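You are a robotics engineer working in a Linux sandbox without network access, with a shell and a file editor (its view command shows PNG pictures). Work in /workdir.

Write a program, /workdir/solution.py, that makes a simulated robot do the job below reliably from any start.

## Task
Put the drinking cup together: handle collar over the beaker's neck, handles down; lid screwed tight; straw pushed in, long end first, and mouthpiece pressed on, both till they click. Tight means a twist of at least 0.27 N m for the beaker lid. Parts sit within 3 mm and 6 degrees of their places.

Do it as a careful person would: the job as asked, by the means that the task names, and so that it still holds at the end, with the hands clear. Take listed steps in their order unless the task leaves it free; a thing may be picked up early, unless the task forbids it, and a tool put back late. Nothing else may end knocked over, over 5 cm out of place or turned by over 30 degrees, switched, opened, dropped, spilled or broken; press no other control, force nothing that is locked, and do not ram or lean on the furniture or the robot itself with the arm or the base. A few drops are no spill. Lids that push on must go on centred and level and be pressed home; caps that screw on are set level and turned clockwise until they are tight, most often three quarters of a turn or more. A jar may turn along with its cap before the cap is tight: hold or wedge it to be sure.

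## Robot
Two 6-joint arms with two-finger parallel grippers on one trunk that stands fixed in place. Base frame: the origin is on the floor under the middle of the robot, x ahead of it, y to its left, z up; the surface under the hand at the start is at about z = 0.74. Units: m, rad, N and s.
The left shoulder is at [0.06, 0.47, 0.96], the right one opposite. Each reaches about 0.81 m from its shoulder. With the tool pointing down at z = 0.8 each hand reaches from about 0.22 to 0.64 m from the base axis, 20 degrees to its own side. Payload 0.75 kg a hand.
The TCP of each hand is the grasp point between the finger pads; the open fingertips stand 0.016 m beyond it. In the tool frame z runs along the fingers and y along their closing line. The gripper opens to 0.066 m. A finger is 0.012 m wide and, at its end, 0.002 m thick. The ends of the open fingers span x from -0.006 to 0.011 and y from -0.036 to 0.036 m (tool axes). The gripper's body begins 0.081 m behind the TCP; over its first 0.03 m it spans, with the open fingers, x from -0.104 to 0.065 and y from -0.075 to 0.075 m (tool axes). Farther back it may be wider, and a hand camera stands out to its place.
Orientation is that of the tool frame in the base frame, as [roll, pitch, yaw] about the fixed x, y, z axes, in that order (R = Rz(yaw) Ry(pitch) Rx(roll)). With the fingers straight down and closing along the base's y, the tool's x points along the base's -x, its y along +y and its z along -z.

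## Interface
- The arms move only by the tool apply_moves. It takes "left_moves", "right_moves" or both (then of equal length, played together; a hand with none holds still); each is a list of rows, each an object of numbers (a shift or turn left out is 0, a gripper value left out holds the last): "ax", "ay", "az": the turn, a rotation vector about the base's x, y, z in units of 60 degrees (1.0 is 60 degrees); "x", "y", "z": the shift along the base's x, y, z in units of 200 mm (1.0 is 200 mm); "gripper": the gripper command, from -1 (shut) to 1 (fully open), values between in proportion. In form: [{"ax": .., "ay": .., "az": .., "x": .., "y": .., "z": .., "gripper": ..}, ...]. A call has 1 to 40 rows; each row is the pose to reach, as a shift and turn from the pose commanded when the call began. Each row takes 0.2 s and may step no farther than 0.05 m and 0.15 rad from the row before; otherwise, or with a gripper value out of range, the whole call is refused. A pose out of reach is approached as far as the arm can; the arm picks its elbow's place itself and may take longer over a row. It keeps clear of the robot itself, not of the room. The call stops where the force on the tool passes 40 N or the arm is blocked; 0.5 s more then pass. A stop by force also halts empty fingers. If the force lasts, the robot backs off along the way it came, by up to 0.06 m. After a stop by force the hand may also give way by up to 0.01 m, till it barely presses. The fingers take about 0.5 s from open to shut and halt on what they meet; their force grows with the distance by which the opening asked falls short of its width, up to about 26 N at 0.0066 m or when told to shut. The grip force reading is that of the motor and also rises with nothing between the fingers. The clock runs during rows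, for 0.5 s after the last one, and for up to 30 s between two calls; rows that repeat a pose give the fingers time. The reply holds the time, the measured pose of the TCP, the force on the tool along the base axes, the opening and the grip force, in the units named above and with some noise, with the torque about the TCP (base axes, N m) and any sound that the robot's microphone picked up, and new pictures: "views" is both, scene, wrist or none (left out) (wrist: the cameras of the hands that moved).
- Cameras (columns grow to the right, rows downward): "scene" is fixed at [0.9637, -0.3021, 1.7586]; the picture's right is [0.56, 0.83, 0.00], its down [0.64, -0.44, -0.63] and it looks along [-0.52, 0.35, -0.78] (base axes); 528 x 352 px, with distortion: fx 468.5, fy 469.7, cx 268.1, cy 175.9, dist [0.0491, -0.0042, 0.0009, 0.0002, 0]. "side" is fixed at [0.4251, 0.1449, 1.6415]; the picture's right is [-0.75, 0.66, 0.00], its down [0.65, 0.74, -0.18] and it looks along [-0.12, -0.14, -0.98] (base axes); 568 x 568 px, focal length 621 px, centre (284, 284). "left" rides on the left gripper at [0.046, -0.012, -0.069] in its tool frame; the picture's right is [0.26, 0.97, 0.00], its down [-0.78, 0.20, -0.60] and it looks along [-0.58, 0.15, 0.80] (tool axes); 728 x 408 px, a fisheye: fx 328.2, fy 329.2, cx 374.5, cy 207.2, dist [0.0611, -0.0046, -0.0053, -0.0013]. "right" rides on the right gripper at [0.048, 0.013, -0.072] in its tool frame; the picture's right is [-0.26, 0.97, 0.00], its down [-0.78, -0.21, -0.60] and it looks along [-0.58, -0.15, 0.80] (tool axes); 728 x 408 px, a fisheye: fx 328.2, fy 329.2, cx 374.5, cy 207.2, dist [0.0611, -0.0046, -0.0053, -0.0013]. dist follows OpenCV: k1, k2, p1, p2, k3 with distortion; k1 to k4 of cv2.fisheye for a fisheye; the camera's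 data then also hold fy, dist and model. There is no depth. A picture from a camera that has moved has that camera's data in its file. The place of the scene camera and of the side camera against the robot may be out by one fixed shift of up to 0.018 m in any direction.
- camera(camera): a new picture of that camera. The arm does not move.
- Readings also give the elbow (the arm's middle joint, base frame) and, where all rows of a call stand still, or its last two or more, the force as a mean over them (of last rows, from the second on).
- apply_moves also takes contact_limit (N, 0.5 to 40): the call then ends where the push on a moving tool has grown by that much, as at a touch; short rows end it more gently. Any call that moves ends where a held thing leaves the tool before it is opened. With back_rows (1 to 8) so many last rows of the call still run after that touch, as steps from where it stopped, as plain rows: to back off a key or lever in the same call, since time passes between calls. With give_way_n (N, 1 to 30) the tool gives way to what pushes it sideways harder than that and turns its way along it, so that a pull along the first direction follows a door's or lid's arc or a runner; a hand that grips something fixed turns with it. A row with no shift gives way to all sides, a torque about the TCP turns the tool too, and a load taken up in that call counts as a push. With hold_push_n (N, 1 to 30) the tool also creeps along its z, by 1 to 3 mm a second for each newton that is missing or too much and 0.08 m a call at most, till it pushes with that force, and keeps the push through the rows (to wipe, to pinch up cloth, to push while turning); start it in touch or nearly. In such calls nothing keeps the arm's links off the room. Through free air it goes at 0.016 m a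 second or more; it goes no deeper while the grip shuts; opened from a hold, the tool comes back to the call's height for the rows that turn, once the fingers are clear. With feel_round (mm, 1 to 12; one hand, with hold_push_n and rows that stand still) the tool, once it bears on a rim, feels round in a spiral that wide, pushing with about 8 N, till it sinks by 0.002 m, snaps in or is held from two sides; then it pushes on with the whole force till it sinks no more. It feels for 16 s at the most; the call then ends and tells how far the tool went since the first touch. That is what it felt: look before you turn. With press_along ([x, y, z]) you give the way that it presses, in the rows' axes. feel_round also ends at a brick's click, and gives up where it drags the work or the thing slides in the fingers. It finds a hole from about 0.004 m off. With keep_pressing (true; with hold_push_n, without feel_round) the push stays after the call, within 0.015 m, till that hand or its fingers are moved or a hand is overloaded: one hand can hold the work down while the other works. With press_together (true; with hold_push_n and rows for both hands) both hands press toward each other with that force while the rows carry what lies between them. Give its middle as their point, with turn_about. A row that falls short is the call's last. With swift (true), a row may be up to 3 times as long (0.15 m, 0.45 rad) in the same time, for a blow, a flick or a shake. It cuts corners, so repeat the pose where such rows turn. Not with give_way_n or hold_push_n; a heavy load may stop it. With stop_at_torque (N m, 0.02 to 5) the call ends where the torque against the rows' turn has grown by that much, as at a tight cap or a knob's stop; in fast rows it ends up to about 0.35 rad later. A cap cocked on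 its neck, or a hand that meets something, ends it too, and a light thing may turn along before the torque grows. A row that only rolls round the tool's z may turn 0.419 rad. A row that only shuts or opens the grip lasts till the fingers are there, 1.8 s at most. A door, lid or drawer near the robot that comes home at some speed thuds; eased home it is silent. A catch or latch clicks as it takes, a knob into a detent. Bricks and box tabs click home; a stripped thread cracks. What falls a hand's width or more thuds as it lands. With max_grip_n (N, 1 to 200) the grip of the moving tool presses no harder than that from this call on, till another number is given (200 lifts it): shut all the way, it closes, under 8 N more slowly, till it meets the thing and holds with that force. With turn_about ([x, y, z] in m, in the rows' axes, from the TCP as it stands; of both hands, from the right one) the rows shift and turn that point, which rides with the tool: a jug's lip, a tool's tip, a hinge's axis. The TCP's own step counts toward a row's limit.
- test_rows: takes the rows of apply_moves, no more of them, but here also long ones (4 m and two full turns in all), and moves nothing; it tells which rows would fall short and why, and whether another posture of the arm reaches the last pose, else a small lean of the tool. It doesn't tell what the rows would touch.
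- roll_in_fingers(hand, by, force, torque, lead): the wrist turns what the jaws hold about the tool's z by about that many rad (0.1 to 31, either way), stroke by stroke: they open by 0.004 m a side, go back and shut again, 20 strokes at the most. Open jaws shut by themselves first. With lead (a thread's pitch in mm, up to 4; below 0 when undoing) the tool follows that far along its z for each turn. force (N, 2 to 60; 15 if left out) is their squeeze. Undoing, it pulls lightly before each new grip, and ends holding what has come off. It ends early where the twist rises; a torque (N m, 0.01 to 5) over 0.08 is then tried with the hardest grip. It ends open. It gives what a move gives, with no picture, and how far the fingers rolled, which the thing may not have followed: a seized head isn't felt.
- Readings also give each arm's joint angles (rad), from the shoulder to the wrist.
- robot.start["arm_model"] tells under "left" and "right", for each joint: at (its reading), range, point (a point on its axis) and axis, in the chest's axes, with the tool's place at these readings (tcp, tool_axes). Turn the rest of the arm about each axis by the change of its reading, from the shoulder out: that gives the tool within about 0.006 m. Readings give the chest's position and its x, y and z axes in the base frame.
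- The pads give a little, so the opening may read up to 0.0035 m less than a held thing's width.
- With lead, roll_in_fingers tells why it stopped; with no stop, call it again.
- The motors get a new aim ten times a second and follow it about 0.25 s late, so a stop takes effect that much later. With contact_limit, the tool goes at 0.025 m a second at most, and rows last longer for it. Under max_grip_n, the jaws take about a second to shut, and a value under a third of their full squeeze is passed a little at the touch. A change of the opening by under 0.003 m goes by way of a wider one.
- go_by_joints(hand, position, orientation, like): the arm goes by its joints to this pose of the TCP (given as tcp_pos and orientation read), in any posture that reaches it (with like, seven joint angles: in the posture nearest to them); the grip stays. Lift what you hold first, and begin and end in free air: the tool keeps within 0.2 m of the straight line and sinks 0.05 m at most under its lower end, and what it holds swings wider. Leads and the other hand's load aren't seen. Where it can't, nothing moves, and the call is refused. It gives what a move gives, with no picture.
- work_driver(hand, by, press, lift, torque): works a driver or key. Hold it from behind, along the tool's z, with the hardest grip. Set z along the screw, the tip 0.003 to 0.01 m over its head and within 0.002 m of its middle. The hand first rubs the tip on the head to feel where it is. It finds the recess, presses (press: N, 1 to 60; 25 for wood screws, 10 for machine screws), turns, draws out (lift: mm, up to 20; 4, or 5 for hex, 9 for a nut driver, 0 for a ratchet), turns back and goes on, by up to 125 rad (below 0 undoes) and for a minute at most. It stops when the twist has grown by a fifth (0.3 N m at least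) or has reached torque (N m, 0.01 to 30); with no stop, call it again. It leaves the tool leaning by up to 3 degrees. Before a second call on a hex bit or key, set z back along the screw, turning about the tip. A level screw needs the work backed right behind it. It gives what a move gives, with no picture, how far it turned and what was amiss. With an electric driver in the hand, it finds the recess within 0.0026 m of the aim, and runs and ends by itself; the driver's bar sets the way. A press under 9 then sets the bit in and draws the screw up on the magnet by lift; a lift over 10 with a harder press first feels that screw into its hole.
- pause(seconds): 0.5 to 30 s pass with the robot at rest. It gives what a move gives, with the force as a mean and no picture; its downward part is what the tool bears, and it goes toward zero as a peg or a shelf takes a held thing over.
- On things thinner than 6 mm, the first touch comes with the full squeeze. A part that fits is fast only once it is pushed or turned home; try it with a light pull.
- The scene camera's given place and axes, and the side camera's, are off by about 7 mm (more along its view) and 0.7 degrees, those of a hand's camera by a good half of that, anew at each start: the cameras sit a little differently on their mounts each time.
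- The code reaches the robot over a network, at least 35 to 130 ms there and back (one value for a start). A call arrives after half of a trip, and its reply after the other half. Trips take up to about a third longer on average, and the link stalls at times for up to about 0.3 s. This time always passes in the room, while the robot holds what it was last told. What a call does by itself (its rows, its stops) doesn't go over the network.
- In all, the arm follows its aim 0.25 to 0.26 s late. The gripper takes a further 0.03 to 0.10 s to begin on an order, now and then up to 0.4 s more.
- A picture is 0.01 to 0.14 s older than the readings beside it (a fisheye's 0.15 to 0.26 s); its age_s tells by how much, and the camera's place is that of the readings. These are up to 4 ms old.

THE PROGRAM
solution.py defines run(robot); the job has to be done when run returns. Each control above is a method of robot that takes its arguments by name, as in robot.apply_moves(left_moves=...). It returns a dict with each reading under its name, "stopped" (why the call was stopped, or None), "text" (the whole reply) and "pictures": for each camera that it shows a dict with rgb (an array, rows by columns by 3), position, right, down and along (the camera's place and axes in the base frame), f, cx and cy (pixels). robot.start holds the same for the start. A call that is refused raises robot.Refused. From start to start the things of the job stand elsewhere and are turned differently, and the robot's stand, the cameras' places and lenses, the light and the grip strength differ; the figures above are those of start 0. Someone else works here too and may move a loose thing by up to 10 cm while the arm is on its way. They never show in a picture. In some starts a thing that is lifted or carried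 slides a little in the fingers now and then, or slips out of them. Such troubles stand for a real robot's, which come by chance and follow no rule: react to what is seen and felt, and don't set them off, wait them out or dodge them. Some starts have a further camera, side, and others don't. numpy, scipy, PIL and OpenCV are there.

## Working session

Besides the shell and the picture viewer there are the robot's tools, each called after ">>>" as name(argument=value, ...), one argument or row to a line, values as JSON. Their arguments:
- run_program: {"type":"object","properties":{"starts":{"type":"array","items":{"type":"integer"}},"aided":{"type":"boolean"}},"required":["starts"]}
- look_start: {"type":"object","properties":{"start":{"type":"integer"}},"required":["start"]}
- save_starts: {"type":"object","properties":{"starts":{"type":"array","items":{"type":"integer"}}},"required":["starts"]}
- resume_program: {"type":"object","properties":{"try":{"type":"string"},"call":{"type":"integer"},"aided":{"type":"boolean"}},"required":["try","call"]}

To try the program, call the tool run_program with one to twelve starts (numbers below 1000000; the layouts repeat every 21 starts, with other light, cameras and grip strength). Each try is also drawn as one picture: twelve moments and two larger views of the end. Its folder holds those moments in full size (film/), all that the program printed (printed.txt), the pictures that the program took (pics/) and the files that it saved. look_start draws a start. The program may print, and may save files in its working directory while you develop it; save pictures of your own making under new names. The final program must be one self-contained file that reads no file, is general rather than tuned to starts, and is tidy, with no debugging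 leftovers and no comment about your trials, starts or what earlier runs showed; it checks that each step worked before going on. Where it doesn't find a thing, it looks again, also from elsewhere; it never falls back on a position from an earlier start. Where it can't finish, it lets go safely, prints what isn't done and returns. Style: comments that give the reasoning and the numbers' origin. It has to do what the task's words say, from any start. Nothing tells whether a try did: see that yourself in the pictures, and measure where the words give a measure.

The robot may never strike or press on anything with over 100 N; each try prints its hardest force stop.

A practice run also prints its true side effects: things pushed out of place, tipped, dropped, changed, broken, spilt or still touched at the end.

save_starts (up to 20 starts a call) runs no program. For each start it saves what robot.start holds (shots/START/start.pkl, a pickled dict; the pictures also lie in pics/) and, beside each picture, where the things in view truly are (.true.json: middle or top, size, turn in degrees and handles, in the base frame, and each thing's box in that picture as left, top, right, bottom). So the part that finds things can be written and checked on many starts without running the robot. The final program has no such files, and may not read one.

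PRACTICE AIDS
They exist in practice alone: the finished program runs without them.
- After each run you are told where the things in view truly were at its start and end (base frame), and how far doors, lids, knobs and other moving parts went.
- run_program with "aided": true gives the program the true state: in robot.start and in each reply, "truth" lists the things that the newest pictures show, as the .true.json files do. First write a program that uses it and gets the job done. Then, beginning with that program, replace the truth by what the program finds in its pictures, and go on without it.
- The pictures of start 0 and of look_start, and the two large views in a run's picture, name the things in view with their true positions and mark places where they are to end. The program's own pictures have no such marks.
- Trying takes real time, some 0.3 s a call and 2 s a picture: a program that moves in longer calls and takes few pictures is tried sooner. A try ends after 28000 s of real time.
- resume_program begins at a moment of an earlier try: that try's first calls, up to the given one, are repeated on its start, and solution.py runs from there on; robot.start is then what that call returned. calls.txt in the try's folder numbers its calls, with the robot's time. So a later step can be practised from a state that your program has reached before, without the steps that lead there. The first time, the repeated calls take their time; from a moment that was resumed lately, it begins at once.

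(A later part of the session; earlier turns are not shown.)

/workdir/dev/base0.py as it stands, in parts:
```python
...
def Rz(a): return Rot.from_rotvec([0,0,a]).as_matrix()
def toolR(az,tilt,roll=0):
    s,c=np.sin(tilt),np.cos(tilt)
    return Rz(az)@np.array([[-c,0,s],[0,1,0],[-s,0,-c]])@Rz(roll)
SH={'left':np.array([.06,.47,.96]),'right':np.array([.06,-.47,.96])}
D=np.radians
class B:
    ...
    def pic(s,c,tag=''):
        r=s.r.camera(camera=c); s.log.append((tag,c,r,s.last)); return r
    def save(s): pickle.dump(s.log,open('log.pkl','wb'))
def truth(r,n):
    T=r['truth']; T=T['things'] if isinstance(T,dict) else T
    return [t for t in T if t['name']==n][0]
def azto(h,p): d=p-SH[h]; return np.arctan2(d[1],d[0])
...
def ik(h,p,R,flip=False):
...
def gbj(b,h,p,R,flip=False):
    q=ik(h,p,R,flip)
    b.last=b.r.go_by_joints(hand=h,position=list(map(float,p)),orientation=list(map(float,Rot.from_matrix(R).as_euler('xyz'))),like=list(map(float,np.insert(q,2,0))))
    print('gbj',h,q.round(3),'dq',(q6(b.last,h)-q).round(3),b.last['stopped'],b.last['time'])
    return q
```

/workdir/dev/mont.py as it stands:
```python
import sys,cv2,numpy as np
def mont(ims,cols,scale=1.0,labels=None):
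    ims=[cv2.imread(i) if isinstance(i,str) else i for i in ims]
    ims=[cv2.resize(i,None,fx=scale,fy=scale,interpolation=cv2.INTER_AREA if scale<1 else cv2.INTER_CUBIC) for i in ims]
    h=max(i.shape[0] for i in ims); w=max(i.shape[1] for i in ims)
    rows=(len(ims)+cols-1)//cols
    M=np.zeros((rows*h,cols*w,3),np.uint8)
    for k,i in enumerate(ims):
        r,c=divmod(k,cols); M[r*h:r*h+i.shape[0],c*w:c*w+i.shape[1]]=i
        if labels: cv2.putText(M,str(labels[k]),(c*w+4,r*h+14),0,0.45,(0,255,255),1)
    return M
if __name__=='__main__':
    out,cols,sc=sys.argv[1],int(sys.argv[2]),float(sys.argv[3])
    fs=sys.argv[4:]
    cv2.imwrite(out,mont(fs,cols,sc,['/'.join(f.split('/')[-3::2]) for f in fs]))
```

```bash
cd /workdir; d=$(ls -d runs/* | tail -1); cat $d/printed.txt | head -46; python3 dev/mont.py /tmp/a.png 2 1 $(ls $d/pics/0[1-9]*_left.png | sed -n '1p;3p;4p') $(ls $d/pics/0[1-9]*_right.png | sed -n '1p;3p;4p')
```

```text
[0.0001 0.0005 0.0007] [ 0.0008  0.0014  0.0003  0.0003 -0.0013  0.0021]
[0.0004 0.0001 0.0006] [ 0.0008  0.0001  0.0019 -0.0008 -0.0004  0.0023]
gbj right [0.965 0.433 1.331 0.    1.377 0.   ] dq [-0.002  0.003  0.004 -0.002 -0.     0.007] None 1.5
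[2. 2. 3. 4. 4. 4.] [-0.8  7.4  8.3  3.8  0.4  5.1] [-1.0, -3.1, 0.8] [0.12, -0.2, 0.02]
[4. 4. 6. 8. 8. 8.] [1.9 8.  8.7 3.8 4.3 5.9] [-0.3, -0.8, 2.7] [0.18, -0.08, 0.01]
[ 6.  6.  9. 12. 12. 12.] [ 2.9  9.9 14.7 11.1  6.3  8.5] [-0.3, -1.2, 1.6] [0.2, -0.07, 0.01]
[ 8.  8. 12. 16. 16. 16.] [ 4.4 15.  15.3 16.5 13.5 11.1] [-1.8, -3.1, 1.0] [0.09, -0.13, 0.0]
[10. 10. 15. 20. 20. 20.] [ 7.5 14.7 18.  17.1 15.9 22.2] [-0.6, -0.7, 1.4] [0.17, -0.11, 0.05]
[12. 12. 18. 24. 24. 24.] [ 8.2 15.9 19.9 22.3 16.6 21.9] [0.1, 0.6, 3.0] [0.07, -0.13, 0.02]
[14. 14. 21. 28. 28. 28.] [11.6 19.  23.1 22.8 18.3 27.3] [0.6, 0.9, 2.5] [0.13, -0.15, 0.02]
[16. 16. 24. 32. 32. 32.] [14.1 21.8 22.2 27.6 32.2 30.2] [1.0, -0.1, 1.2] [0.14, -0.1, -0.01]
[18. 18. 27. 36. 36. 36.] [13.9 22.6 31.4 33.  32.  29.2] [1.5, 2.5, 3.4] [-0.13, 0.03, -0.03]
[20. 20. 30. 40. 40. 40.] [17.1 26.2 32.2 39.3 38.1 37.5] [-1.1, -2.0, 0.8] [0.17, -0.07, -0.02]
[18. 18. 27. 36. 36. 36.] [17.4 27.3 32.3 39.5 40.8 37.9] [-2.7, -2.8, 0.9] [-0.02, 0.05, 0.01]
[16. 16. 24. 32. 32. 32.] [17.5 26.3 34.2 30.9 36.4 35.2] [-2.5, -4.2, 0.4] [-0.13, 0.16, 0.01]
[14. 14. 21. 28. 28. 28.] [16.1 26.4 31.4 31.4 28.2 33.5] [-1.2, -1.1, 0.3] [-0.11, 0.15, -0.03]
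[12. 12. 18. 24. 24. 24.] [14.7 26.7 31.4 23.5 21.3 28.2] [-1.1, -1.2, -0.6] [0.0, 0.01, -0.03]
[10. 10. 15. 20. 20. 20.] [10.4 27.6 26.  23.2 24.8 25.1] [-3.4, -3.9, -1.0] [-0.12, 0.13, 0.0]
[ 8.  8. 12. 16. 16. 16.] [10.7 27.3 17.  15.4 21.5 20.7] [-0.9, -1.1, -0.5] [-0.12, 0.06, -0.02]
[ 6.  6.  9. 12. 12. 12.] [ 7.7 26.3 18.4 14.6 16.2 10.7] [-0.7, -2.1, -2.2] [-0.15, 0.16, -0.03]
[4. 4. 6. 8. 8. 8.] [ 6.6 26.3 17.7  9.3 10.   8.5] [0.1, 0.0, -1.9] [-0.07, 0.15, 0.02]
[2. 2. 3. 4. 4. 4.] [ 3.5 25.8 15.6  9.1  9.5  5.4] [0.1, -0.2, -1.3] [-0.12, 0.1, -0.03]
[ 0.  0.  0.  0.  0. -0.] [ 3.5 26.5 13.1 -0.3  0.4  7.2] [1.8, 2.8, -2.6] [-0.08, 0.17, -0.06]
[-2. -2. -3. -4. -4. -4.] [ 2.2 25.2  9.9 -5.8 -2.1 -2. ] [-1.2, -2.6, -3.4] [0.17, -0.03, -0.04]
[-4. -4. -6. -8. -8. -8.] [-2.2 25.8  7.4 -4.8 -7.2 -4.6] [2.5, 4.3, -2.3] [-0.14, 0.13, 0.0]
[ -6.  -6.  -9. -12. -12. -12.] [ -1.5  24.7   8.1 -13.1 -12.   -9.2] [1.5, 1.6, -2.3] [-0.06, 0.14, -0.07]
[ -8.  -8. -12. -16. -16. -16.] [ -5.   25.4  -1.3 -13.1 -10.3 -12.7] [-0.4, 1.0, -3.9] [0.02, -0.01, 0.0]
[-10. -10. -15. -20. -20. -20.] [ -6.2  23.3  -7.1 -18.1 -11.5 -12.9] [-0.1, -0.7, -4.5] [0.06, 0.02, -0.05]
[-12. -12. -18. -24. -24. -24.] [ -8.3  21.6  -5.2 -23.  -18.9 -22.8] [3.1, 3.7, -3.0] [-0.14, 0.1, 0.0]
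[-14. -14. -21. -28. -28. -28.] [-11.8  19.5  -9.8 -29.8 -24.6 -26.7] [2.8, 4.1, -2.8] [-0.13, 0.11, -0.01]
[-16. -16. -24. -32. -32. -32.] [-13.4  17.7 -12.9 -29.6 -26.7 -28.3] [0.7, 0.0, -4.5] [-0.02, -0.04, -0.02]
[-18. -18. -27. -36. -36. -36.] [-14.2  11.  -12.5 -35.9 -36.9 -34.4] [3.2, 4.8, -1.4] [-0.11, 0.13, -0.03]
[-20. -20. -30. -40. -40. -40.] [-17.8  10.2 -16.3 -38.5 -39.5 -38.3] [4.4, 5.6, -1.9] [-0.09, 0.15, -0.03]
[-18. -18. -27. -36. -36. -36.] [-17.3  10.3 -17.8 -40.4 -39.3 -39.3] [3.1, 4.6, -2.2] [0.14, -0.13, 0.0]
[-16. -16. -24. -32. -32. -32.] [-17.5   9.9 -16.3 -33.7 -36.8 -34.1] [6.4, 8.2, 0.4] [-0.07, -0.04, 0.06]
[-14. -14. -21. -28. -28. -28.] [-16.7   8.8 -15.6 -29.1 -26.2 -31.7] [0.4, 1.6, -1.0] [0.12, -0.14, 0.04]
[-12. -12. -18. -24. -24. -24.] [-14.3   8.3  -7.  -29.3 -30.2 -28.1] [6.2, 7.7, 1.1] [-0.12, 0.15, 0.03]
[-10. -10. -15. -20. -20. -20.] [-13.4   8.1  -6.6 -22.5 -25.  -20.8] [2.7, 2.5, -0.8] [0.11, -0.17, 0.04]
[ -8.  -8. -12. -16. -16. -16.] [-12.8   8.9  -6.4 -15.5 -23.9 -19.8] [3.3, 4.0, 1.3] [0.06, -0.12, 0.05]
[ -6.  -6.  -9. -12. -12. -12.] [ -7.9   9.2  -6.2 -15.7 -15.3 -17. ] [2.0, 1.4, 0.8] [0.15, -0.11, 0.03]
[-4. -4. -6. -8. -8. -8.] [ -7.2   8.3  -1.5  -8.7 -15.9  -8.8] [2.3, 3.0, 1.8] [0.09, -0.1, 0.03]
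[-2. -2. -3. -4. -4. -4.] [-5.3  8.3  0.9 -3.7 -9.2 -6.9] [0.3, 1.0, 0.7] [0.13, -0.15, 0.02]
[ 0.  0.  0.  0.  0. -0.] [-1.8  9.9  0.4 -3.7  0.7 -3.4] [-1.8, -2.8, 0.1] [0.17, -0.09, 0.02]
gbj left [ 0.23  -0.109  1.69   1.084  0.7   -1.193] dq [-0.001  0.027 -0.001 -0.007  0.012  0.004] None 37.7
gbj right [-0.023 -0.05   1.623 -1.094  0.733  1.207] dq [-0.     0.024  0.002  0.007  0.    -0.006] None 48.4
gbj left [ 0.9    0.457  1.33  -0.     1.355 -0.   ] dq [-0.005  0.002  0.017  0.01  -0.008 -0.005] None 59.0
```

View /tmp/a.png

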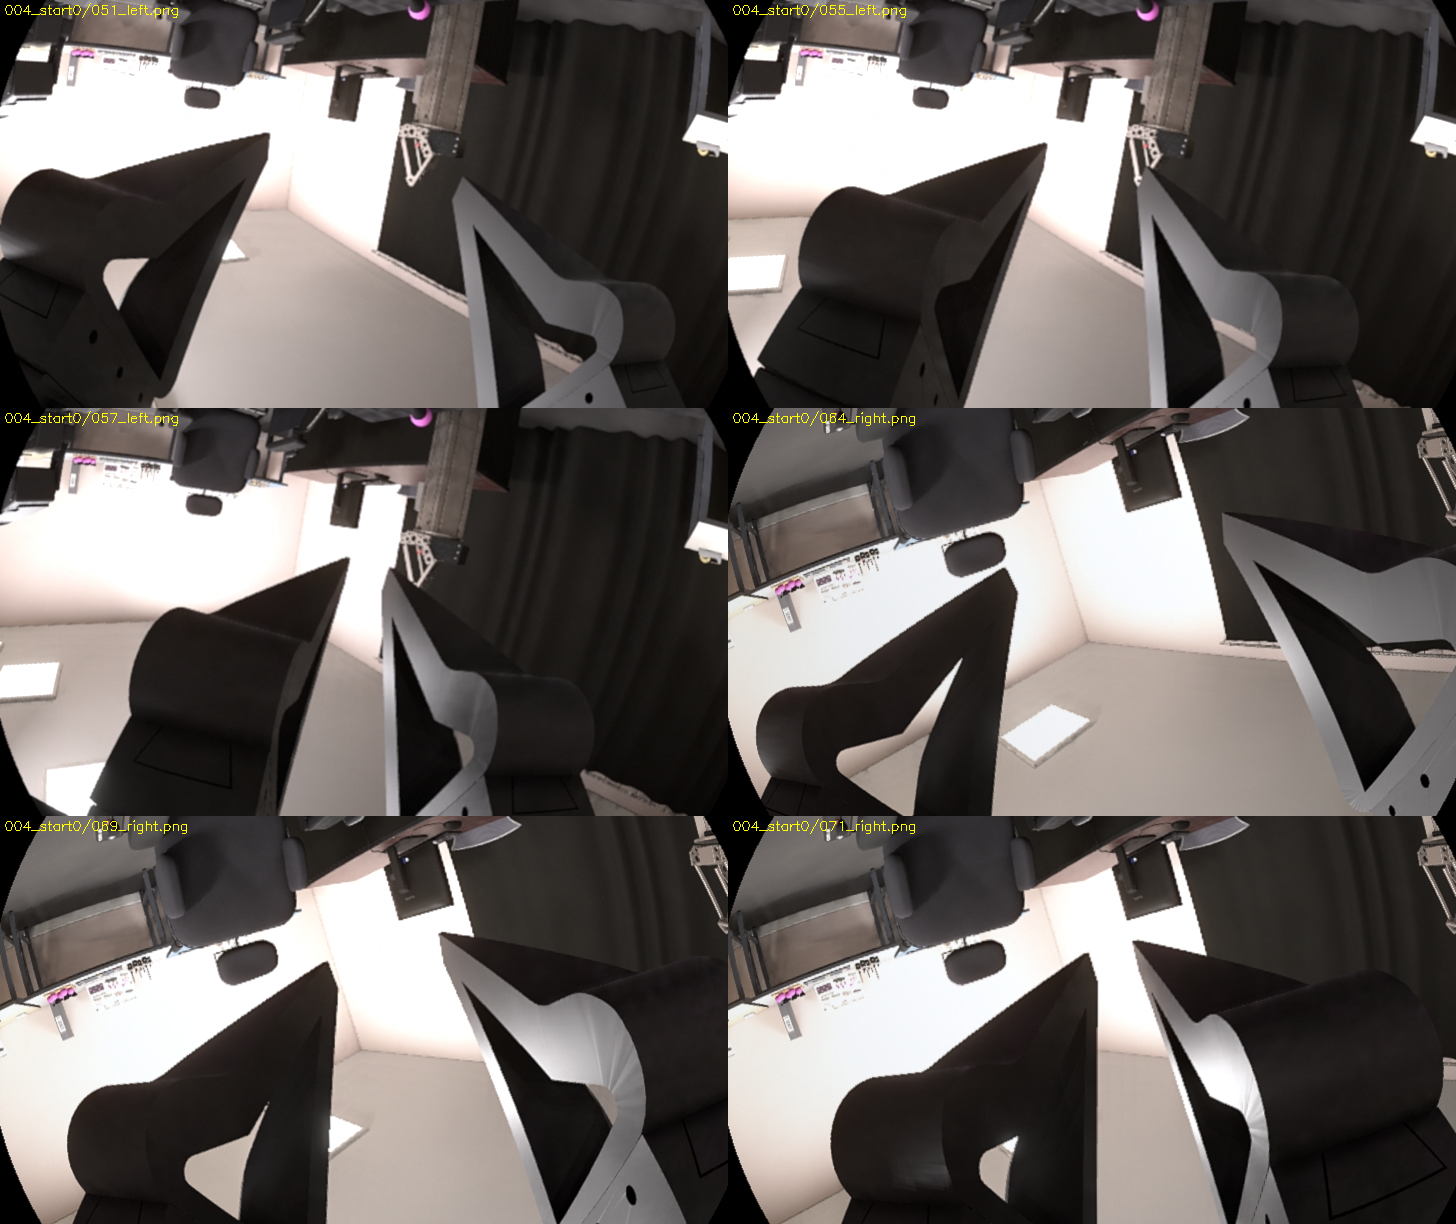

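```bash
cd /workdir; cat > dev/fing0.py <<'E'
exec(open('dev/base0.py').read())
from scipy.optimize import least_squares
from scipy.ndimage import map_coordinates
from mont import mont
def proj(c,P):
    r=np.hypot(P[...,0],P[...,1])+1e-12; t=np.arctan2(r,P[...,2]); k=c['dist']; t2=t*t
    s=t*(1+t2*(k[0]+t2*(k[1]+t2*(k[2]+t2*k[3]))))/r
    return np.stack([c['f']*s*P[...,0]+c['cx'],c['fy']*s*P[...,1]+c['cy']],-1)
def ray(c,uv):
    x=(uv[0]-c['cx'])/c['f'];y=(uv[1]-c['cy'])/c['fy'];td=np.hypot(x,y);t=td;k=c['dist']
    for i in range(20): t2=t*t;t=td/(1+t2*(k[0]+t2*(k[1]+t2*(k[2]+t2*k[3]))))
    return np.array([x/td*np.sin(t),y/td*np.sin(t),np.cos(t)])
def mount(c,r,h):
    p=np.array(r[h+'_tcp_pos']);R=Rot.from_euler('xyz',r[h+'_orientation']).as_matrix()
    return R.T@(c['position']-p),R.T@np.stack([c['right'],c['down'],c['along']],1)
if __name__=='__main__':
  L=pickle.load(open('runs/004_start0/log.pkl','rb'))
  for h,i,pts in (('left',0,[((461,177),1),((453,200),1),((478,408),1),((270,133),-1),((268,160),-1),((175,383),-1)]),('right',5,[((277,160),-1),((289,184),-1),((264,407),-1),((495,105),1),((496,134),1),((620,390),1)])):
    c=L[i][2]['pictures'][h];t,R=mount(c,L[i][3],h);print(t,R,[ (l[3][h+'_finger_gap']) for l in L[i:i+5]])
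    for uv,s in pts:
        d=R@ray(c,uv);print(uv,(t+d*(s*.033-t[1])/d[1])*1e3)
  for h in SH:
    M=[]
    for s in range(40):
        d=pickle.load(open(f'shots/{s}/start.pkl','rb'));c=d['pictures'][h];t,R=mount(c,d,h);M.append(np.r_[t,Rot.from_matrix(R).as_rotvec(),c['f'],c['cx'],c['cy'],c['dist']])
    print(np.mean(M,0),'\n',np.std(M,0))
  ims=[]
  for s in range(12):
    im=cv2.imread(f'shots/{s}/pics/000_left.png')[80:300,180:560];ims.append(np.clip(im*2.5,0,255).astype(np.uint8))
  cv2.imwrite('/tmp/a.png',mont(ims,4))
E
python3 dev/fing0.py
```

```text
[ 0.0441 -0.0114 -0.0684] [[ 0.2554 -0.7745 -0.5786]
 [ 0.9669  0.2047  0.1527]
 [ 0.0002 -0.5985  0.8011]] [0.0661, 0.0498, 0.0329, 0.0131, 0.0]
(461, 177) [-5.1254 33.     28.1787]
(453, 200) [-13.7062  33.      25.9348]
(478, 408) [-26.4314  33.     -42.3613]
(270, 133) [ -3.8365 -33.      25.4685]
(268, 160) [-14.4348 -33.      26.4554]
(175, 383) [-19.3206 -33.     -48.1466]
[ 0.0479  0.0126 -0.0715] [[-0.2561 -0.7746 -0.5782]
 [ 0.9666 -0.2058 -0.1524]
 [-0.001  -0.5981  0.8016]] [0.066, 0.0498, 0.0329, 0.0128, 0.0]
(277, 160) [  5.9094 -33.      25.5294]
(289, 184) [ -4.5669 -33.      26.0478]
(264, 407) [-21.2673 -33.     -45.6379]
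(495, 105) [18.6758 33.     -2.2395]
(496, 134) [10.7333 33.     -1.0409]
(620, 390) [  4.3135  33.     -60.4541]
[  0.0481  -0.0128  -0.0733  -0.5438  -0.4187   1.2642 328.2    374.5    207.2      0.0611  -0.0046  -0.0053  -0.0013] 
 [0.0008 0.0006 0.0006 0.0012 0.0012 0.001  0.     0.     0.     0.     0.     0.     0.    ]
[  0.0483   0.0127  -0.0725  -0.4484  -0.5825   1.7594 328.2    374.5    207.2      0.0611  -0.0046  -0.0053  -0.0013] 
 [0.0009 0.0007 0.0004 0.0014 0.0013 0.0012 0.     0.     0.     0.     0.     0.     0.    ]
```

View /tmp/a.png

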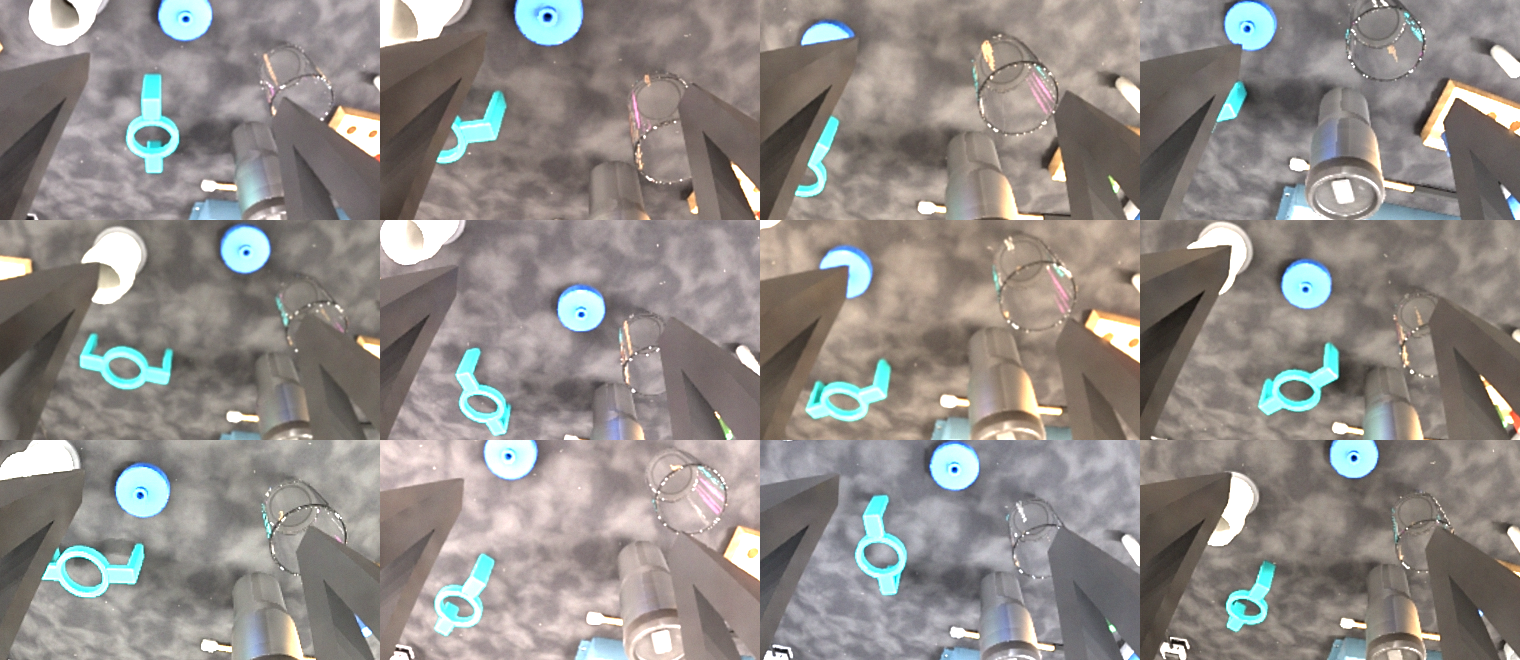

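```bash
cd /workdir; cat > dev/fing1.py <<'E'
from fing0 import *
from scipy.sparse import lil_matrix
NOM={'left':(np.array([.0481,-.0128,-.0733]),Rot.from_rotvec([-.5438,-.4187,1.2642]).as_matrix()),'right':(np.array([.0483,.0127,-.0725]),Rot.from_rotvec([-.4484,-.5825,1.7594]).as_matrix())}
def edges(m,gap):
    xa,xb,zt,xc,xd,yd,yt,y0,yc=m
    E=[((xa,y0,zt),(xc,y0+yc,-30),30),((xa,y0,zt),(xb,y0,zt),8),((xb,y0+yt,zt),(xd,y0+yd,-20),24)]
    P=[];T=[]
    for s in(1,-1):
        for a,b,n in E:
            a=np.array(a)*1e-3;b=np.array(b)*1e-3;u=np.linspace(.15,.85,n)[:,None] if n==8 else np.linspace(.05,1,n)[:,None]
            P.append((a+(b-a)*u+[0,gap/2,0])*[1,s,1]);T.append(np.tile((b-a)*[1,s,1],(n,1)))
    return np.vstack(P),np.vstack(T)
def pr(c,h,x,P):
    t,R=NOM[h];R=Rot.from_rotvec(x[3:6]).as_matrix()@R
    return proj(c,(P-t-x[:3])@R)
def geo(c,h,x,m,gap):
    P,T=edges(m,gap);uv=pr(c,h,x,P);d=pr(c,h,x,P+T*.01)-uv;d/=np.linalg.norm(d,axis=1)[:,None]
    return uv,d[:,::-1]*[1,-1]
def grad(c):
    g=np.log(cv2.GaussianBlur(c['rgb'].astype(np.float32).mean(2),(0,0),.8)+10)
    return cv2.Sobel(g,-1,1,0)/8,cv2.Sobel(g,-1,0,1)/8
def coarse(c,h,m,gap):
    gx,gy=c['g'];P,T=edges(m,gap);uv,n=geo(c,h,np.zeros(6),m,gap);t,R=NOM[h]
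    a=np.arange(-8,8.1,.4)*1e-3;G=np.stack(np.meshgrid(a,a,np.arange(-9,9.1,1)*1e-3),-1).reshape(-1,3)
    U=np.rint(proj(c,((P-t)@R)[None]-G[:,None])).astype(int);u=U[...,0].clip(0,727);v=U[...,1].clip(0,407)
    s=np.minimum(abs(gx[v,u]*n[:,0]+gy[v,u]*n[:,1])-abs(gx[v,u]*n[:,1]-gy[v,u]*n[:,0]),.04).clip(0).mean(1)
    return np.r_[R@G[s.argmax()],0,0,0],s.max()
def meas(c,uv,n,L):
    s=np.arange(-L,L+.01,.1);Q=uv[:,None]+n[:,None]*s[:,None]
    g=abs(sum(map_coordinates(c['g'][i],[Q[...,1],Q[...,0]],order=3)*n[:,i:i+1] for i in(0,1)))
    k=g.argmax(1);return uv+n*s[k][:,None],(g.max(1)>.015)*(k>0)*(k<len(s)-1)
m=np.array([-4.5,5,16,-12,16,12,.5,0,0.])
obs=[];X=[]
L=pickle.load(open('runs/004_start0/log.pkl','rb'))
for h,i,pts in (('left',0,[(461,177),(453,200),(478,408),(595,280),(270,133),(268,160),(175,383),(110,176)]),):
    c=L[i][2]['pictures'][h]
    def f(z):
        xa,xb,xc,xd,yd=z[:5];r=[]
        for s,o in((1,0),(-1,4)):
            A=np.array([xa,33,16]);Bq=np.array([xb,33,16])
            P=np.array([Bq,A,A+(np.array([xc,33,-30])-A)*z[8+o//2],Bq+(np.array([xd,33+yd,-20])-Bq)*z[9+o//2]])*[1,s,1]*1e-3
            r.append((pr(c,h,np.r_[z[5:8]*1e-3,0,0,0],P)-pts[o:o+4]).ravel())
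        return np.r_[np.concatenate(r),xa+xb]
    z=least_squares(f,[-5,5,-12,16,12,0,0,0,1,1,1,1]);print(z.x,z.cost);m[[0,1,3,4,5]]=z.x[:5]
for s in range(40):
    d=pickle.load(open(f'shots/{s}/start.pkl','rb'))
    for h in SH:
        c=d['pictures'][h];c['g']=grad(c);x,sc=coarse(c,h,m,.066);X.append(x);obs.append((c,h,len(X)-1,.066))
        if s==0:
            for l in L[:10]:
                if l[1]==h and l[3][h+'_finger_gap']>.03:
                    c=l[2]['pictures'][h];c['g']=grad(c);obs.append((c,h,len(X)-1,l[3][h+'_finger_gap']))
X=np.array(X)
for Ls in(4,2.5,2):
    M=[]
    for c,h,i,g in obs:
        uv,n=geo(c,h,X[i],m,g);M.append((*meas(c,uv,n,Ls),n))
    def f(z):
        m=z[:9];X=z[9:].reshape(-1,6)*1e-3
        return np.concatenate([((pr(c,h,X[i],edges(m,g)[0])-q)*n).sum(1)*w/.5 for (c,h,i,g),(q,w,n) in zip(obs,M)]+[(X/np.array([.0025]*3+[.004]*3)).ravel()])
    N=124;S=lil_matrix((N*len(obs)+X.size,9+X.size))
    for k,o in enumerate(obs): S[k*N:k*N+N,:9]=1;S[k*N:k*N+N,9+6*o[2]:15+6*o[2]]=1
    for k in range(X.size):S[N*len(obs)+k,9+k]=1
    z=least_squares(f,np.r_[m,X.ravel()*1e3],jac_sparsity=S,loss='soft_l1',max_nfev=15,x_scale='jac');m=z.x[:9];X=z.x[9:].reshape(-1,6)*1e-3
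    print(m,np.median(abs(z.fun))*.5,np.min([w.mean() for q,w,n in M]))
print(X[::2].mean(0)*1e3,X[1::2].mean(0)*1e3,X.std(0)*1e3,abs(X).max(0)*1e3,X[:2]*1e3,sep='\n')
E
time python3 dev/fing1.py
```

```text
[ -4.9247   4.9247 -11.4538  10.009   19.1081   5.0422   2.3674  -5.5562   1.5112   1.34     1.5837   1.2684] 19.776596348217467
[ -2.5761   5.8297  15.7375 -15.8941  13.0504  19.8477   4.1835   0.0698   3.032 ] 0.22076622802630025 0.6370967741935484
[ -2.2059   7.6201  15.4213 -17.6436  14.7649  17.4501   2.0443   0.3129   4.0597] 0.1639039846958933 0.5080645161290323
[ -2.2895   7.8459  15.2779 -17.8139  14.8995  16.7847   1.3619   0.3739   4.1085] 0.16445068482348157 0.5
[-0.3296  0.0541 -0.098  -2.1277  0.4856 -1.8639]
[ 0.0229 -0.8434  0.2316 -3.4992 -1.0517 -7.5566]
[ 3.252   2.9562  3.8889  5.0932  5.0263 10.9969]
[ 9.0528  8.9807  9.6094 17.2923 15.3705 36.551 ]
[[ 7.9786  2.35   -8.0547 -1.4286  7.8166 12.6066]
 [-2.6264 -4.735  -0.2584 -5.093  -6.8909 11.5833]]
real	0m38.114s
user	0m38.156s
sys	0m4.820s
```

```bash
cd /workdir; cat >> dev/fing1.py <<'E'
ims=[]
for k in (0,2,3,4,5,7,8,9):
    l=L[k];h=l[1];c=l[2]['pictures'][h];x0=240 if h=='left' else 260
    im=((c['rgb'][90:330,x0:x0+250,::-1]/255.)**.55*255).astype(np.uint8);K=2
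    im=cv2.resize(im,None,fx=K,fy=K,interpolation=cv2.INTER_CUBIC)
    uv,n=geo(c,h,X[int(h=='right')],m,l[3][h+'_finger_gap'])
    for u in uv: cv2.circle(im,tuple(np.rint((u-[x0,90]+.5)*K-.5).astype(int)),1,(0,255,0),-1)
    ims.append(im)
cv2.imwrite('/tmp/a.png',mont(ims,4))
E
python3 dev/fing1.py >/dev/null
```

```text
(no output)
```

View /tmp/a.png

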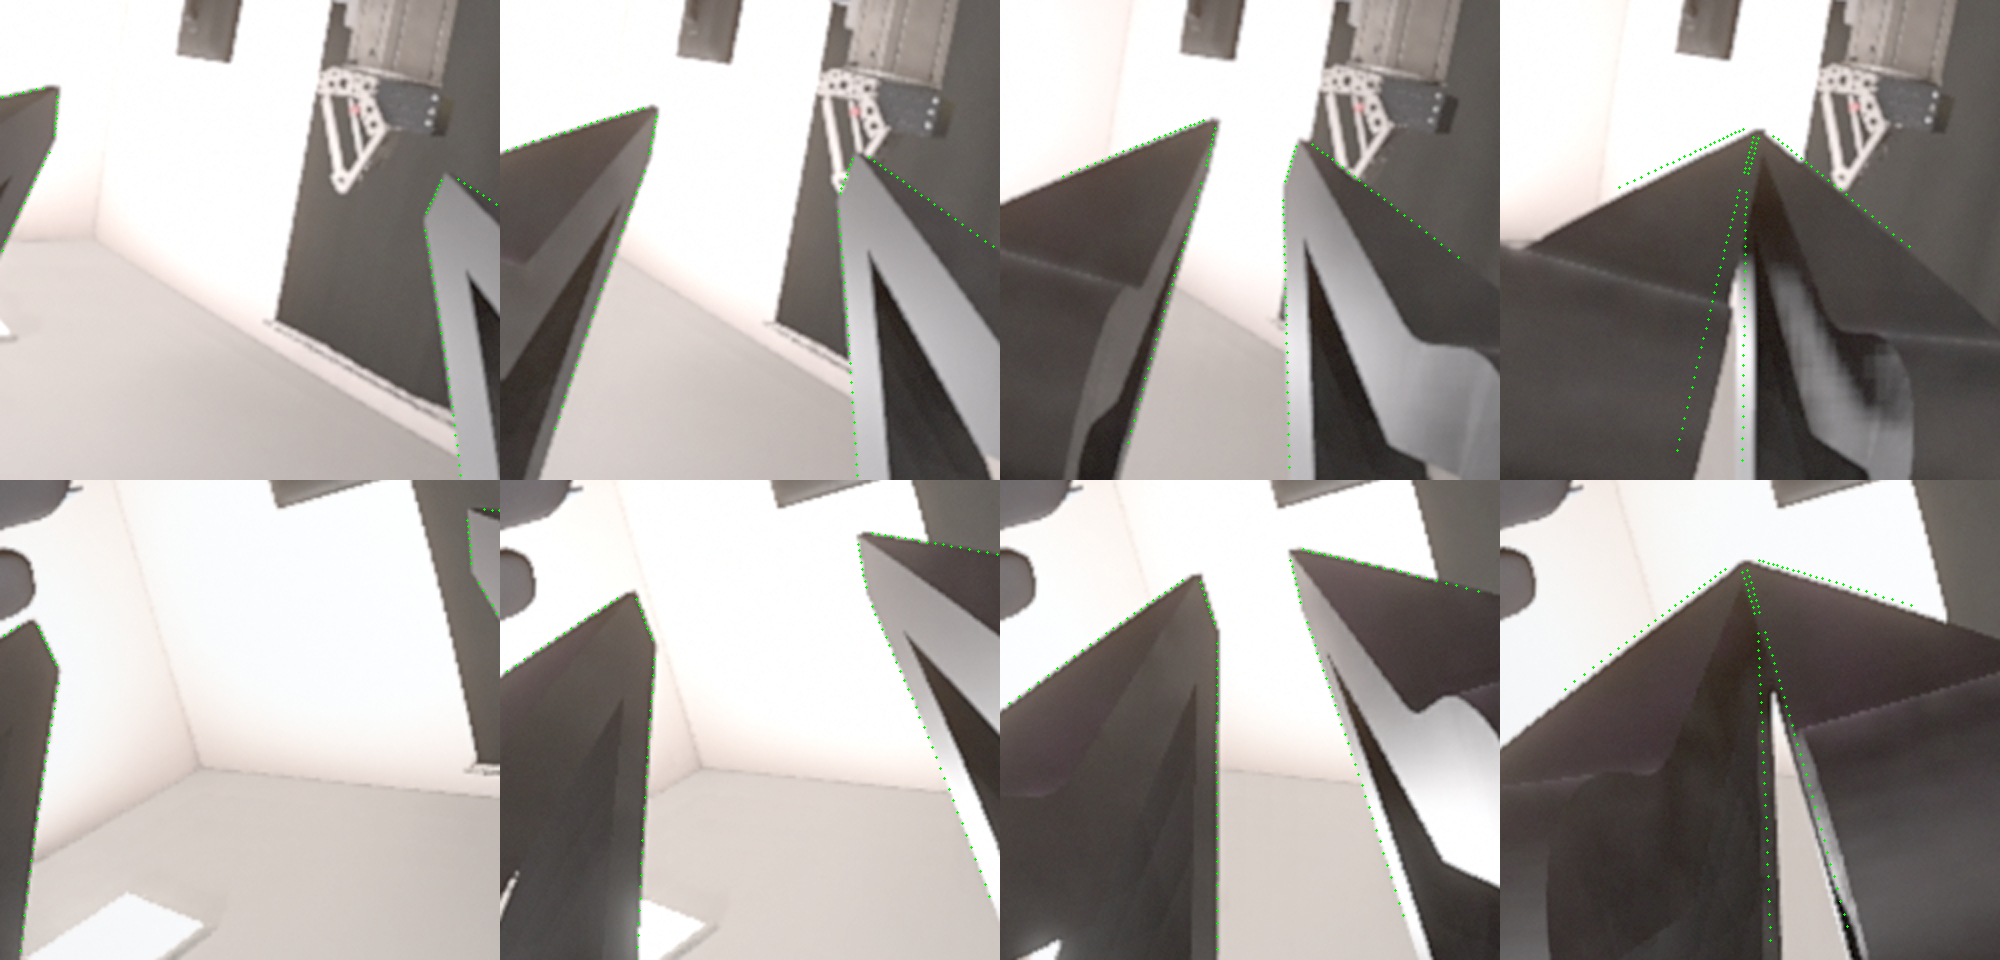

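```bash
cd /workdir; cat > dev/lay.py <<'E'
import json,glob,numpy as np,cv2
from mont import mont
def things(s):
    d={}
    for k in (s,s+21):
      for f in glob.glob(f'/workdir/shots/{k}/pics/*.true.json'):
        for t in json.load(open(f))['things']: d[(t['name'],round(t['centre'][0],2),round(t['centre'][1],2))]=t
    return list(d.values())
if __name__=='__main__':
  ims=[]
  for s in range(21):
    im=np.full((300,400,3),50,np.uint8);K=450
    P=lambda p:(int(200-p[1]*K),int(300-(p[0]-.12)*K))
    for y in(.47,-.47):cv2.circle(im,P((.06,y)),int(.565*K),(110,110,110),1)
    for t in things(s):
        if 'size' not in t:continue
        col={'drinking beaker':(255,255,255),'handle collar':(200,200,0),'beaker lid':(255,80,0),'valve straw':(0,255,255),'mouthpiece':(0,120,255),'straw holder':(100,160,200),'foam ball':(255,100,255)}.get(t['name'],(0,0,255))
        c=t['centre'];z=t['size']
        if t['name'] in('handle collar','straw holder'):
            a=np.radians(t['yaw']);R=np.array([[np.cos(a),-np.sin(a)],[np.sin(a),np.cos(a)]])
            w=z[1] if 'holder' in t['name'] else .02
            cv2.polylines(im,[np.array([P(c[:2]+R@[i*z[0]/2,j*w/2]) for i,j in((1,1),(1,-1),(-1,-1),(-1,1))])],True,col)
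        if t['name']!='straw holder':cv2.circle(im,P(c),int(z[1]/2*K),col,1)
    ims.append(im)
    print(s,[(t['name'][:3],t['centre'][:2]) for t in things(s) if t['name'] in('tumbler','travel mug')])
  cv2.imwrite('/tmp/a.png',mont(ims,5,1,range(21)))
E
python3 dev/lay.py
```

```text
0 [('tum', [0.445, 0.33]), ('tra', [0.58, 0.33])]
1 [('tum', [0.445, 0.23]), ('tra', [0.58, 0.23])]
2 [('tum', [0.495, 0.38]), ('tra', [0.63, 0.38])]
3 [('tum', [0.445, 0.33]), ('tra', [0.58, 0.33])]
4 [('tum', [0.445, 0.33]), ('tra', [0.58, 0.33])]
5 [('tum', [0.445, 0.23]), ('tra', [0.58, 0.23])]
6 [('tum', [0.445, 0.33]), ('tra', [0.58, 0.33])]
7 [('tum', [0.445, 0.33]), ('tra', [0.58, 0.33])]
8 [('tum', [0.445, 0.33]), ('tra', [0.58, 0.33])]
9 [('tum', [0.445, 0.43]), ('tra', [0.58, 0.43])]
10 [('tum', [0.445, 0.33]), ('tra', [0.58, 0.33])]
11 [('tum', [0.445, 0.33]), ('tra', [0.58, 0.33])]
12 [('tum', [0.445, 0.33]), ('tra', [0.58, 0.33])]
13 [('tum', [0.445, 0.43]), ('tra', [0.58, 0.43])]
14 [('tum', [0.445, 0.33]), ('tra', [0.58, 0.33])]
15 [('tum', [0.445, 0.33]), ('tra', [0.58, 0.33])]
16 [('tum', [0.495, 0.33]), ('tra', [0.63, 0.33])]
17 [('tum', [0.445, 0.38]), ('tra', [0.58, 0.38])]
18 [('tum', [0.445, 0.28]), ('tra', [0.58, 0.28])]
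19 [('tum', [0.495, 0.28]), ('tra', [0.63, 0.28])]
20 [('tum', [0.445, 0.33])]
```

View /tmp/a.png

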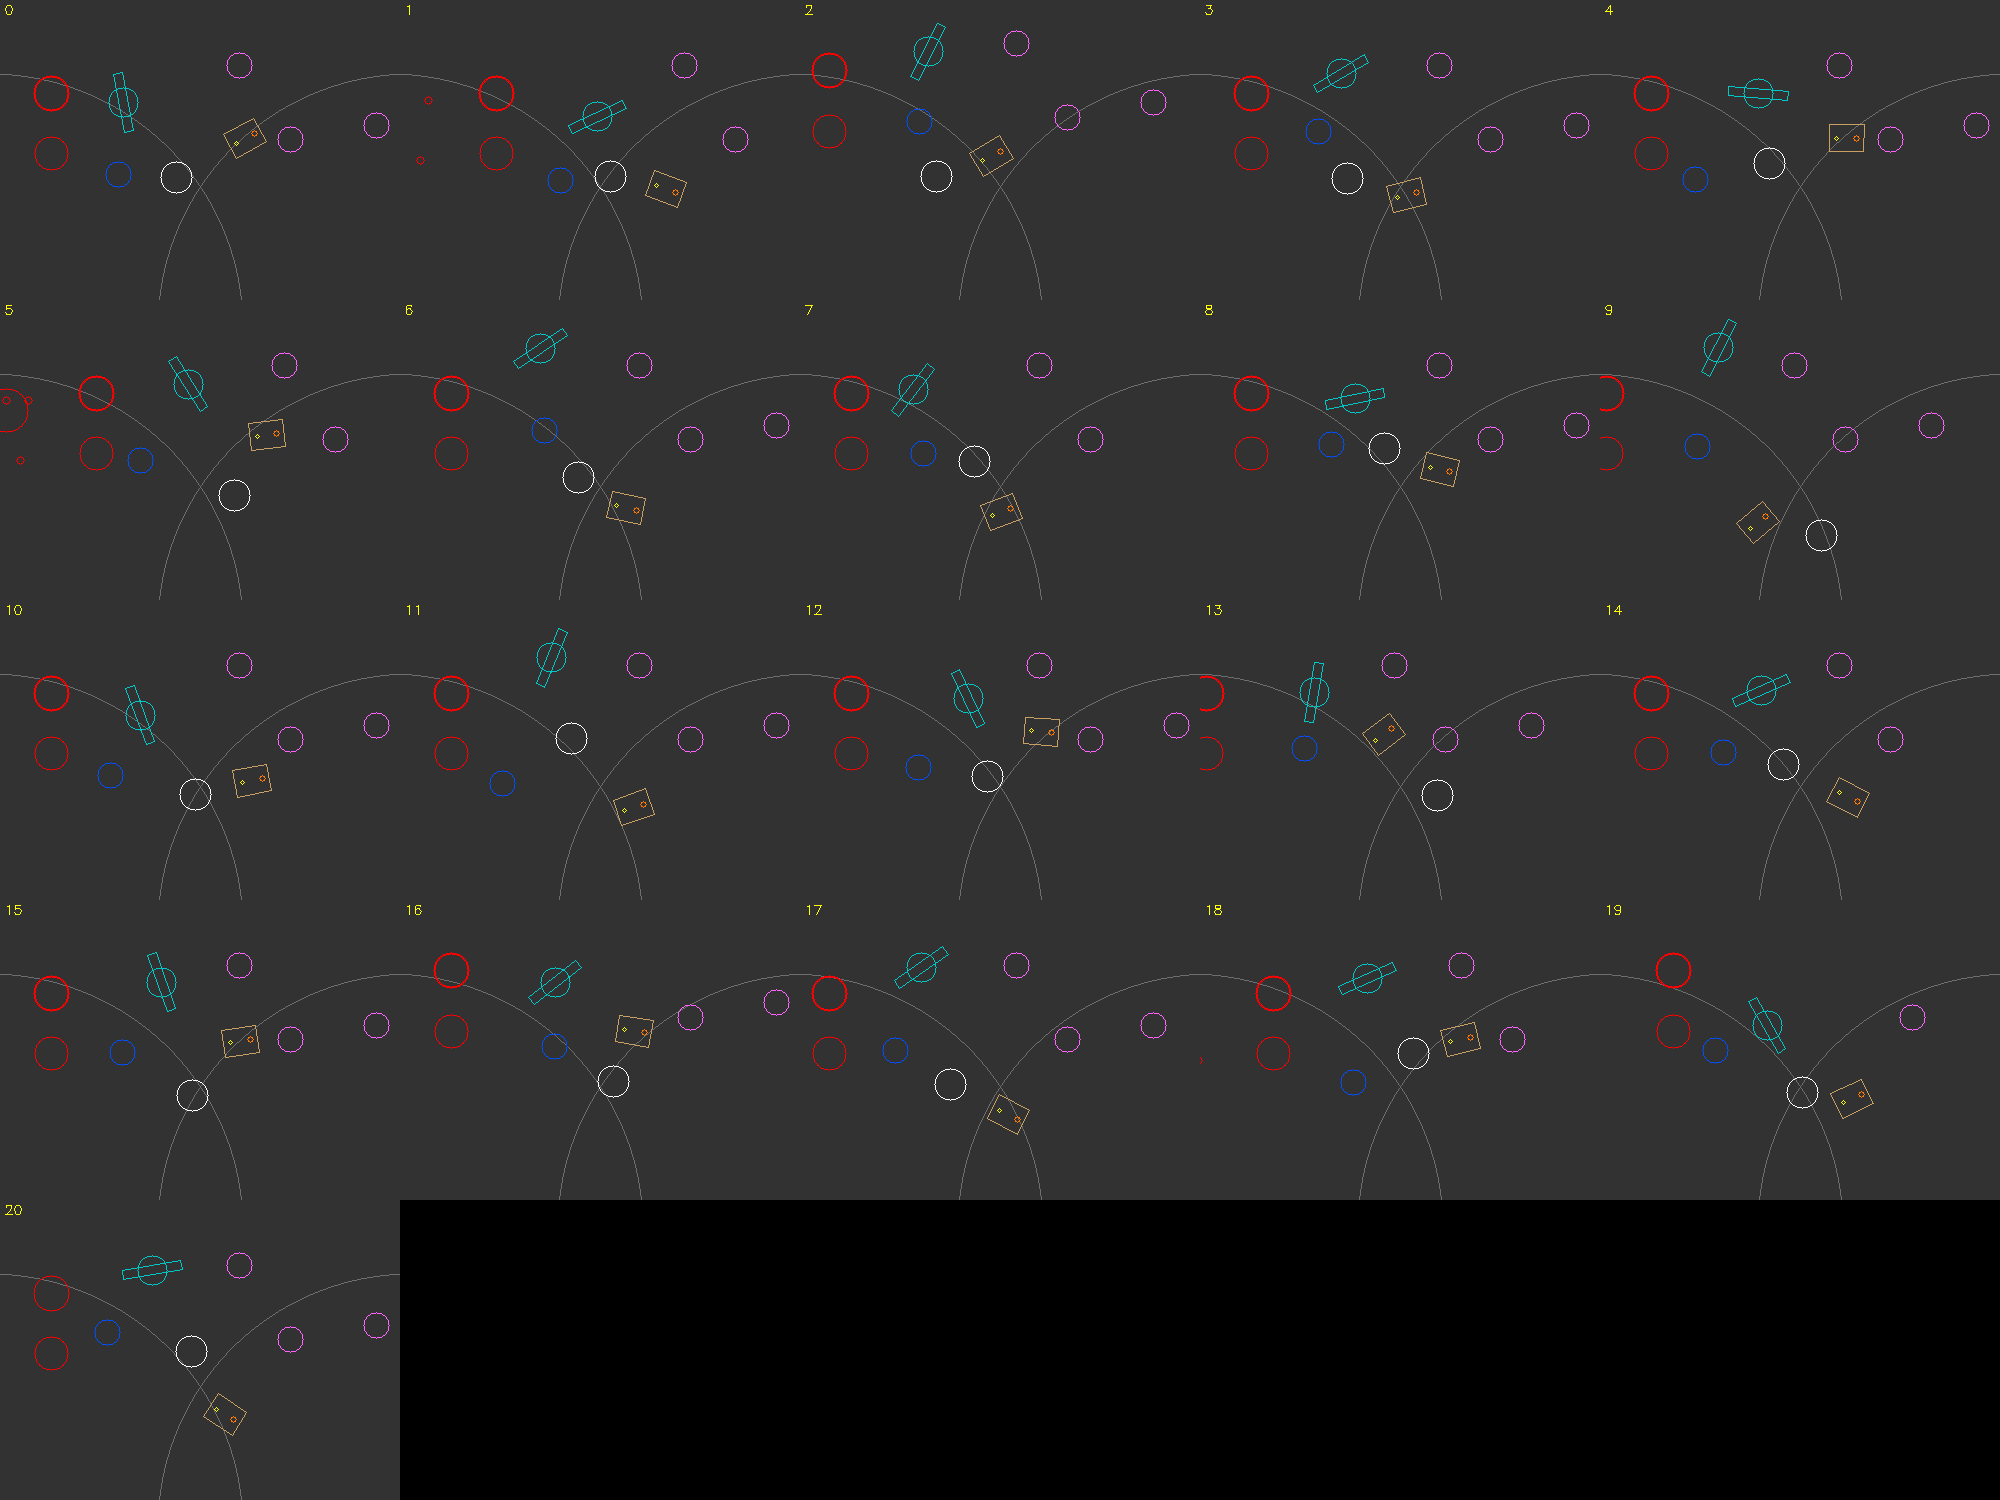

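```bash
cd /workdir; cat dev/base0.py - > solution.py <<'E'
def run(robot):
    b=B(robot)
    P={n[-4:]:np.array(truth(robot.start,n)['centre']) for n in ['drinking beaker','handle collar','beaker lid','valve straw','mouthpiece']}
    def view(h,n,z,tilt,back,roll=0):
        p=P[n].copy();p[2]=z;az=azto(h,p);p=p-Rz(az)[:,0]*back
        R=toolR(az,D(tilt),D(roll));q=ik(h,p,R)
        if q is None:return
        try: gbj(b,h,p,R,abs(q[3])>2)
        except robot.Refused as e: print(e);return
        b.last=robot.pause(seconds=.5);b.pic(h,n)
    for a in [(' lid',.95,0,.08),(' lid',.85,0,.04),(' lid',.79,0,0.01),(' lid',.88,0,0,60),(' lid',.88,0,0,-60),('llar',.92,10,.06),('llar',.85,15,.04),('llar',.85,35,.06),('llar',.9,20,.02,90),
              ('aker',.95,0,.04),('aker',.88,0,.01),('aker',.86,30,.07),('aker',.85,60,.09),('aker',.82,70,.09),('aker',.95,20,.1),('aker',1.0,0,.2)]:view('left',*a)
    for a in [('traw',1.0,0,.1),('traw',.91,0,.04),('traw',.88,30,.04),('traw',.85,60,.05),('traw',.84,75,.05),('iece',.83,60,.06),('iece',.82,30,.04),('iece',.83,10,.04),('aker',.95,20,.1),('aker',.9,30,.05,60),('aker',.9,30,.05,-60),('aker',.85,70,.08),('aker',1,0,.2)]:view('right',*a)
    b.log.append(('start',None,robot.start,robot.start))
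    b.save()
E
python3 - <<'E'
import json,cv2,numpy as np
N={'handle collar':(160,200),'beaker lid':(200,250),'valve straw':(38,70),'mouthpiece':(10,38),'straw holder':(15,60),'foam ball':(280,340)}
S={n:[] for n in N};T=[]
for s in range(40):
  for c in('left','right'):
    im=cv2.imread(f'/workdir/shots/{s}/pics/000_{c}.png').astype(np.float32)
    m=np.median(im[:200,150:550].reshape(-1,3),0);T.append(np.r_[m/m[1],m[1]])
    hsv=cv2.cvtColor(im/255,cv2.COLOR_BGR2HSV)
    for t in json.load(open(f'/workdir/shots/{s}/pics/000_{c}.true.json'))['things']:
        if t['name'] in N and 'box' in t:
            l,u,r,d=np.maximum(t['box'],0);h=hsv[u:d,l:r];a,b=N[t['name']]
            k=((h[...,0]>a)&(h[...,0]<b)&(h[...,1]>(.55 if t['name'][0] in 'vm' else .15))&(h[...,2]>.25)).astype(np.uint8);k=cv2.erode(k,np.ones((3,3)))>0
            if k.sum()>40:S[t['name']].append(np.percentile(h[k],[10,50,90],axis=0).T.ravel())
np.set_printoptions(precision=2,suppress=True,linewidth=150)
for n in S:print(n,len(S[n]));print(np.percentile(S[n],[2,50,98],axis=0))
print(np.percentile(T,[0,50,100],axis=0))
E
```

```text
Traceback (most recent call last):
  File "<stdin>", line 12, in <module>
cv2.error: OpenCV(4.12.0) /io/opencv/modules/imgproc/src/morph.dispatch.cpp:1025: error: (-215:Assertion failed) !src.empty() in function 'erode'
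```

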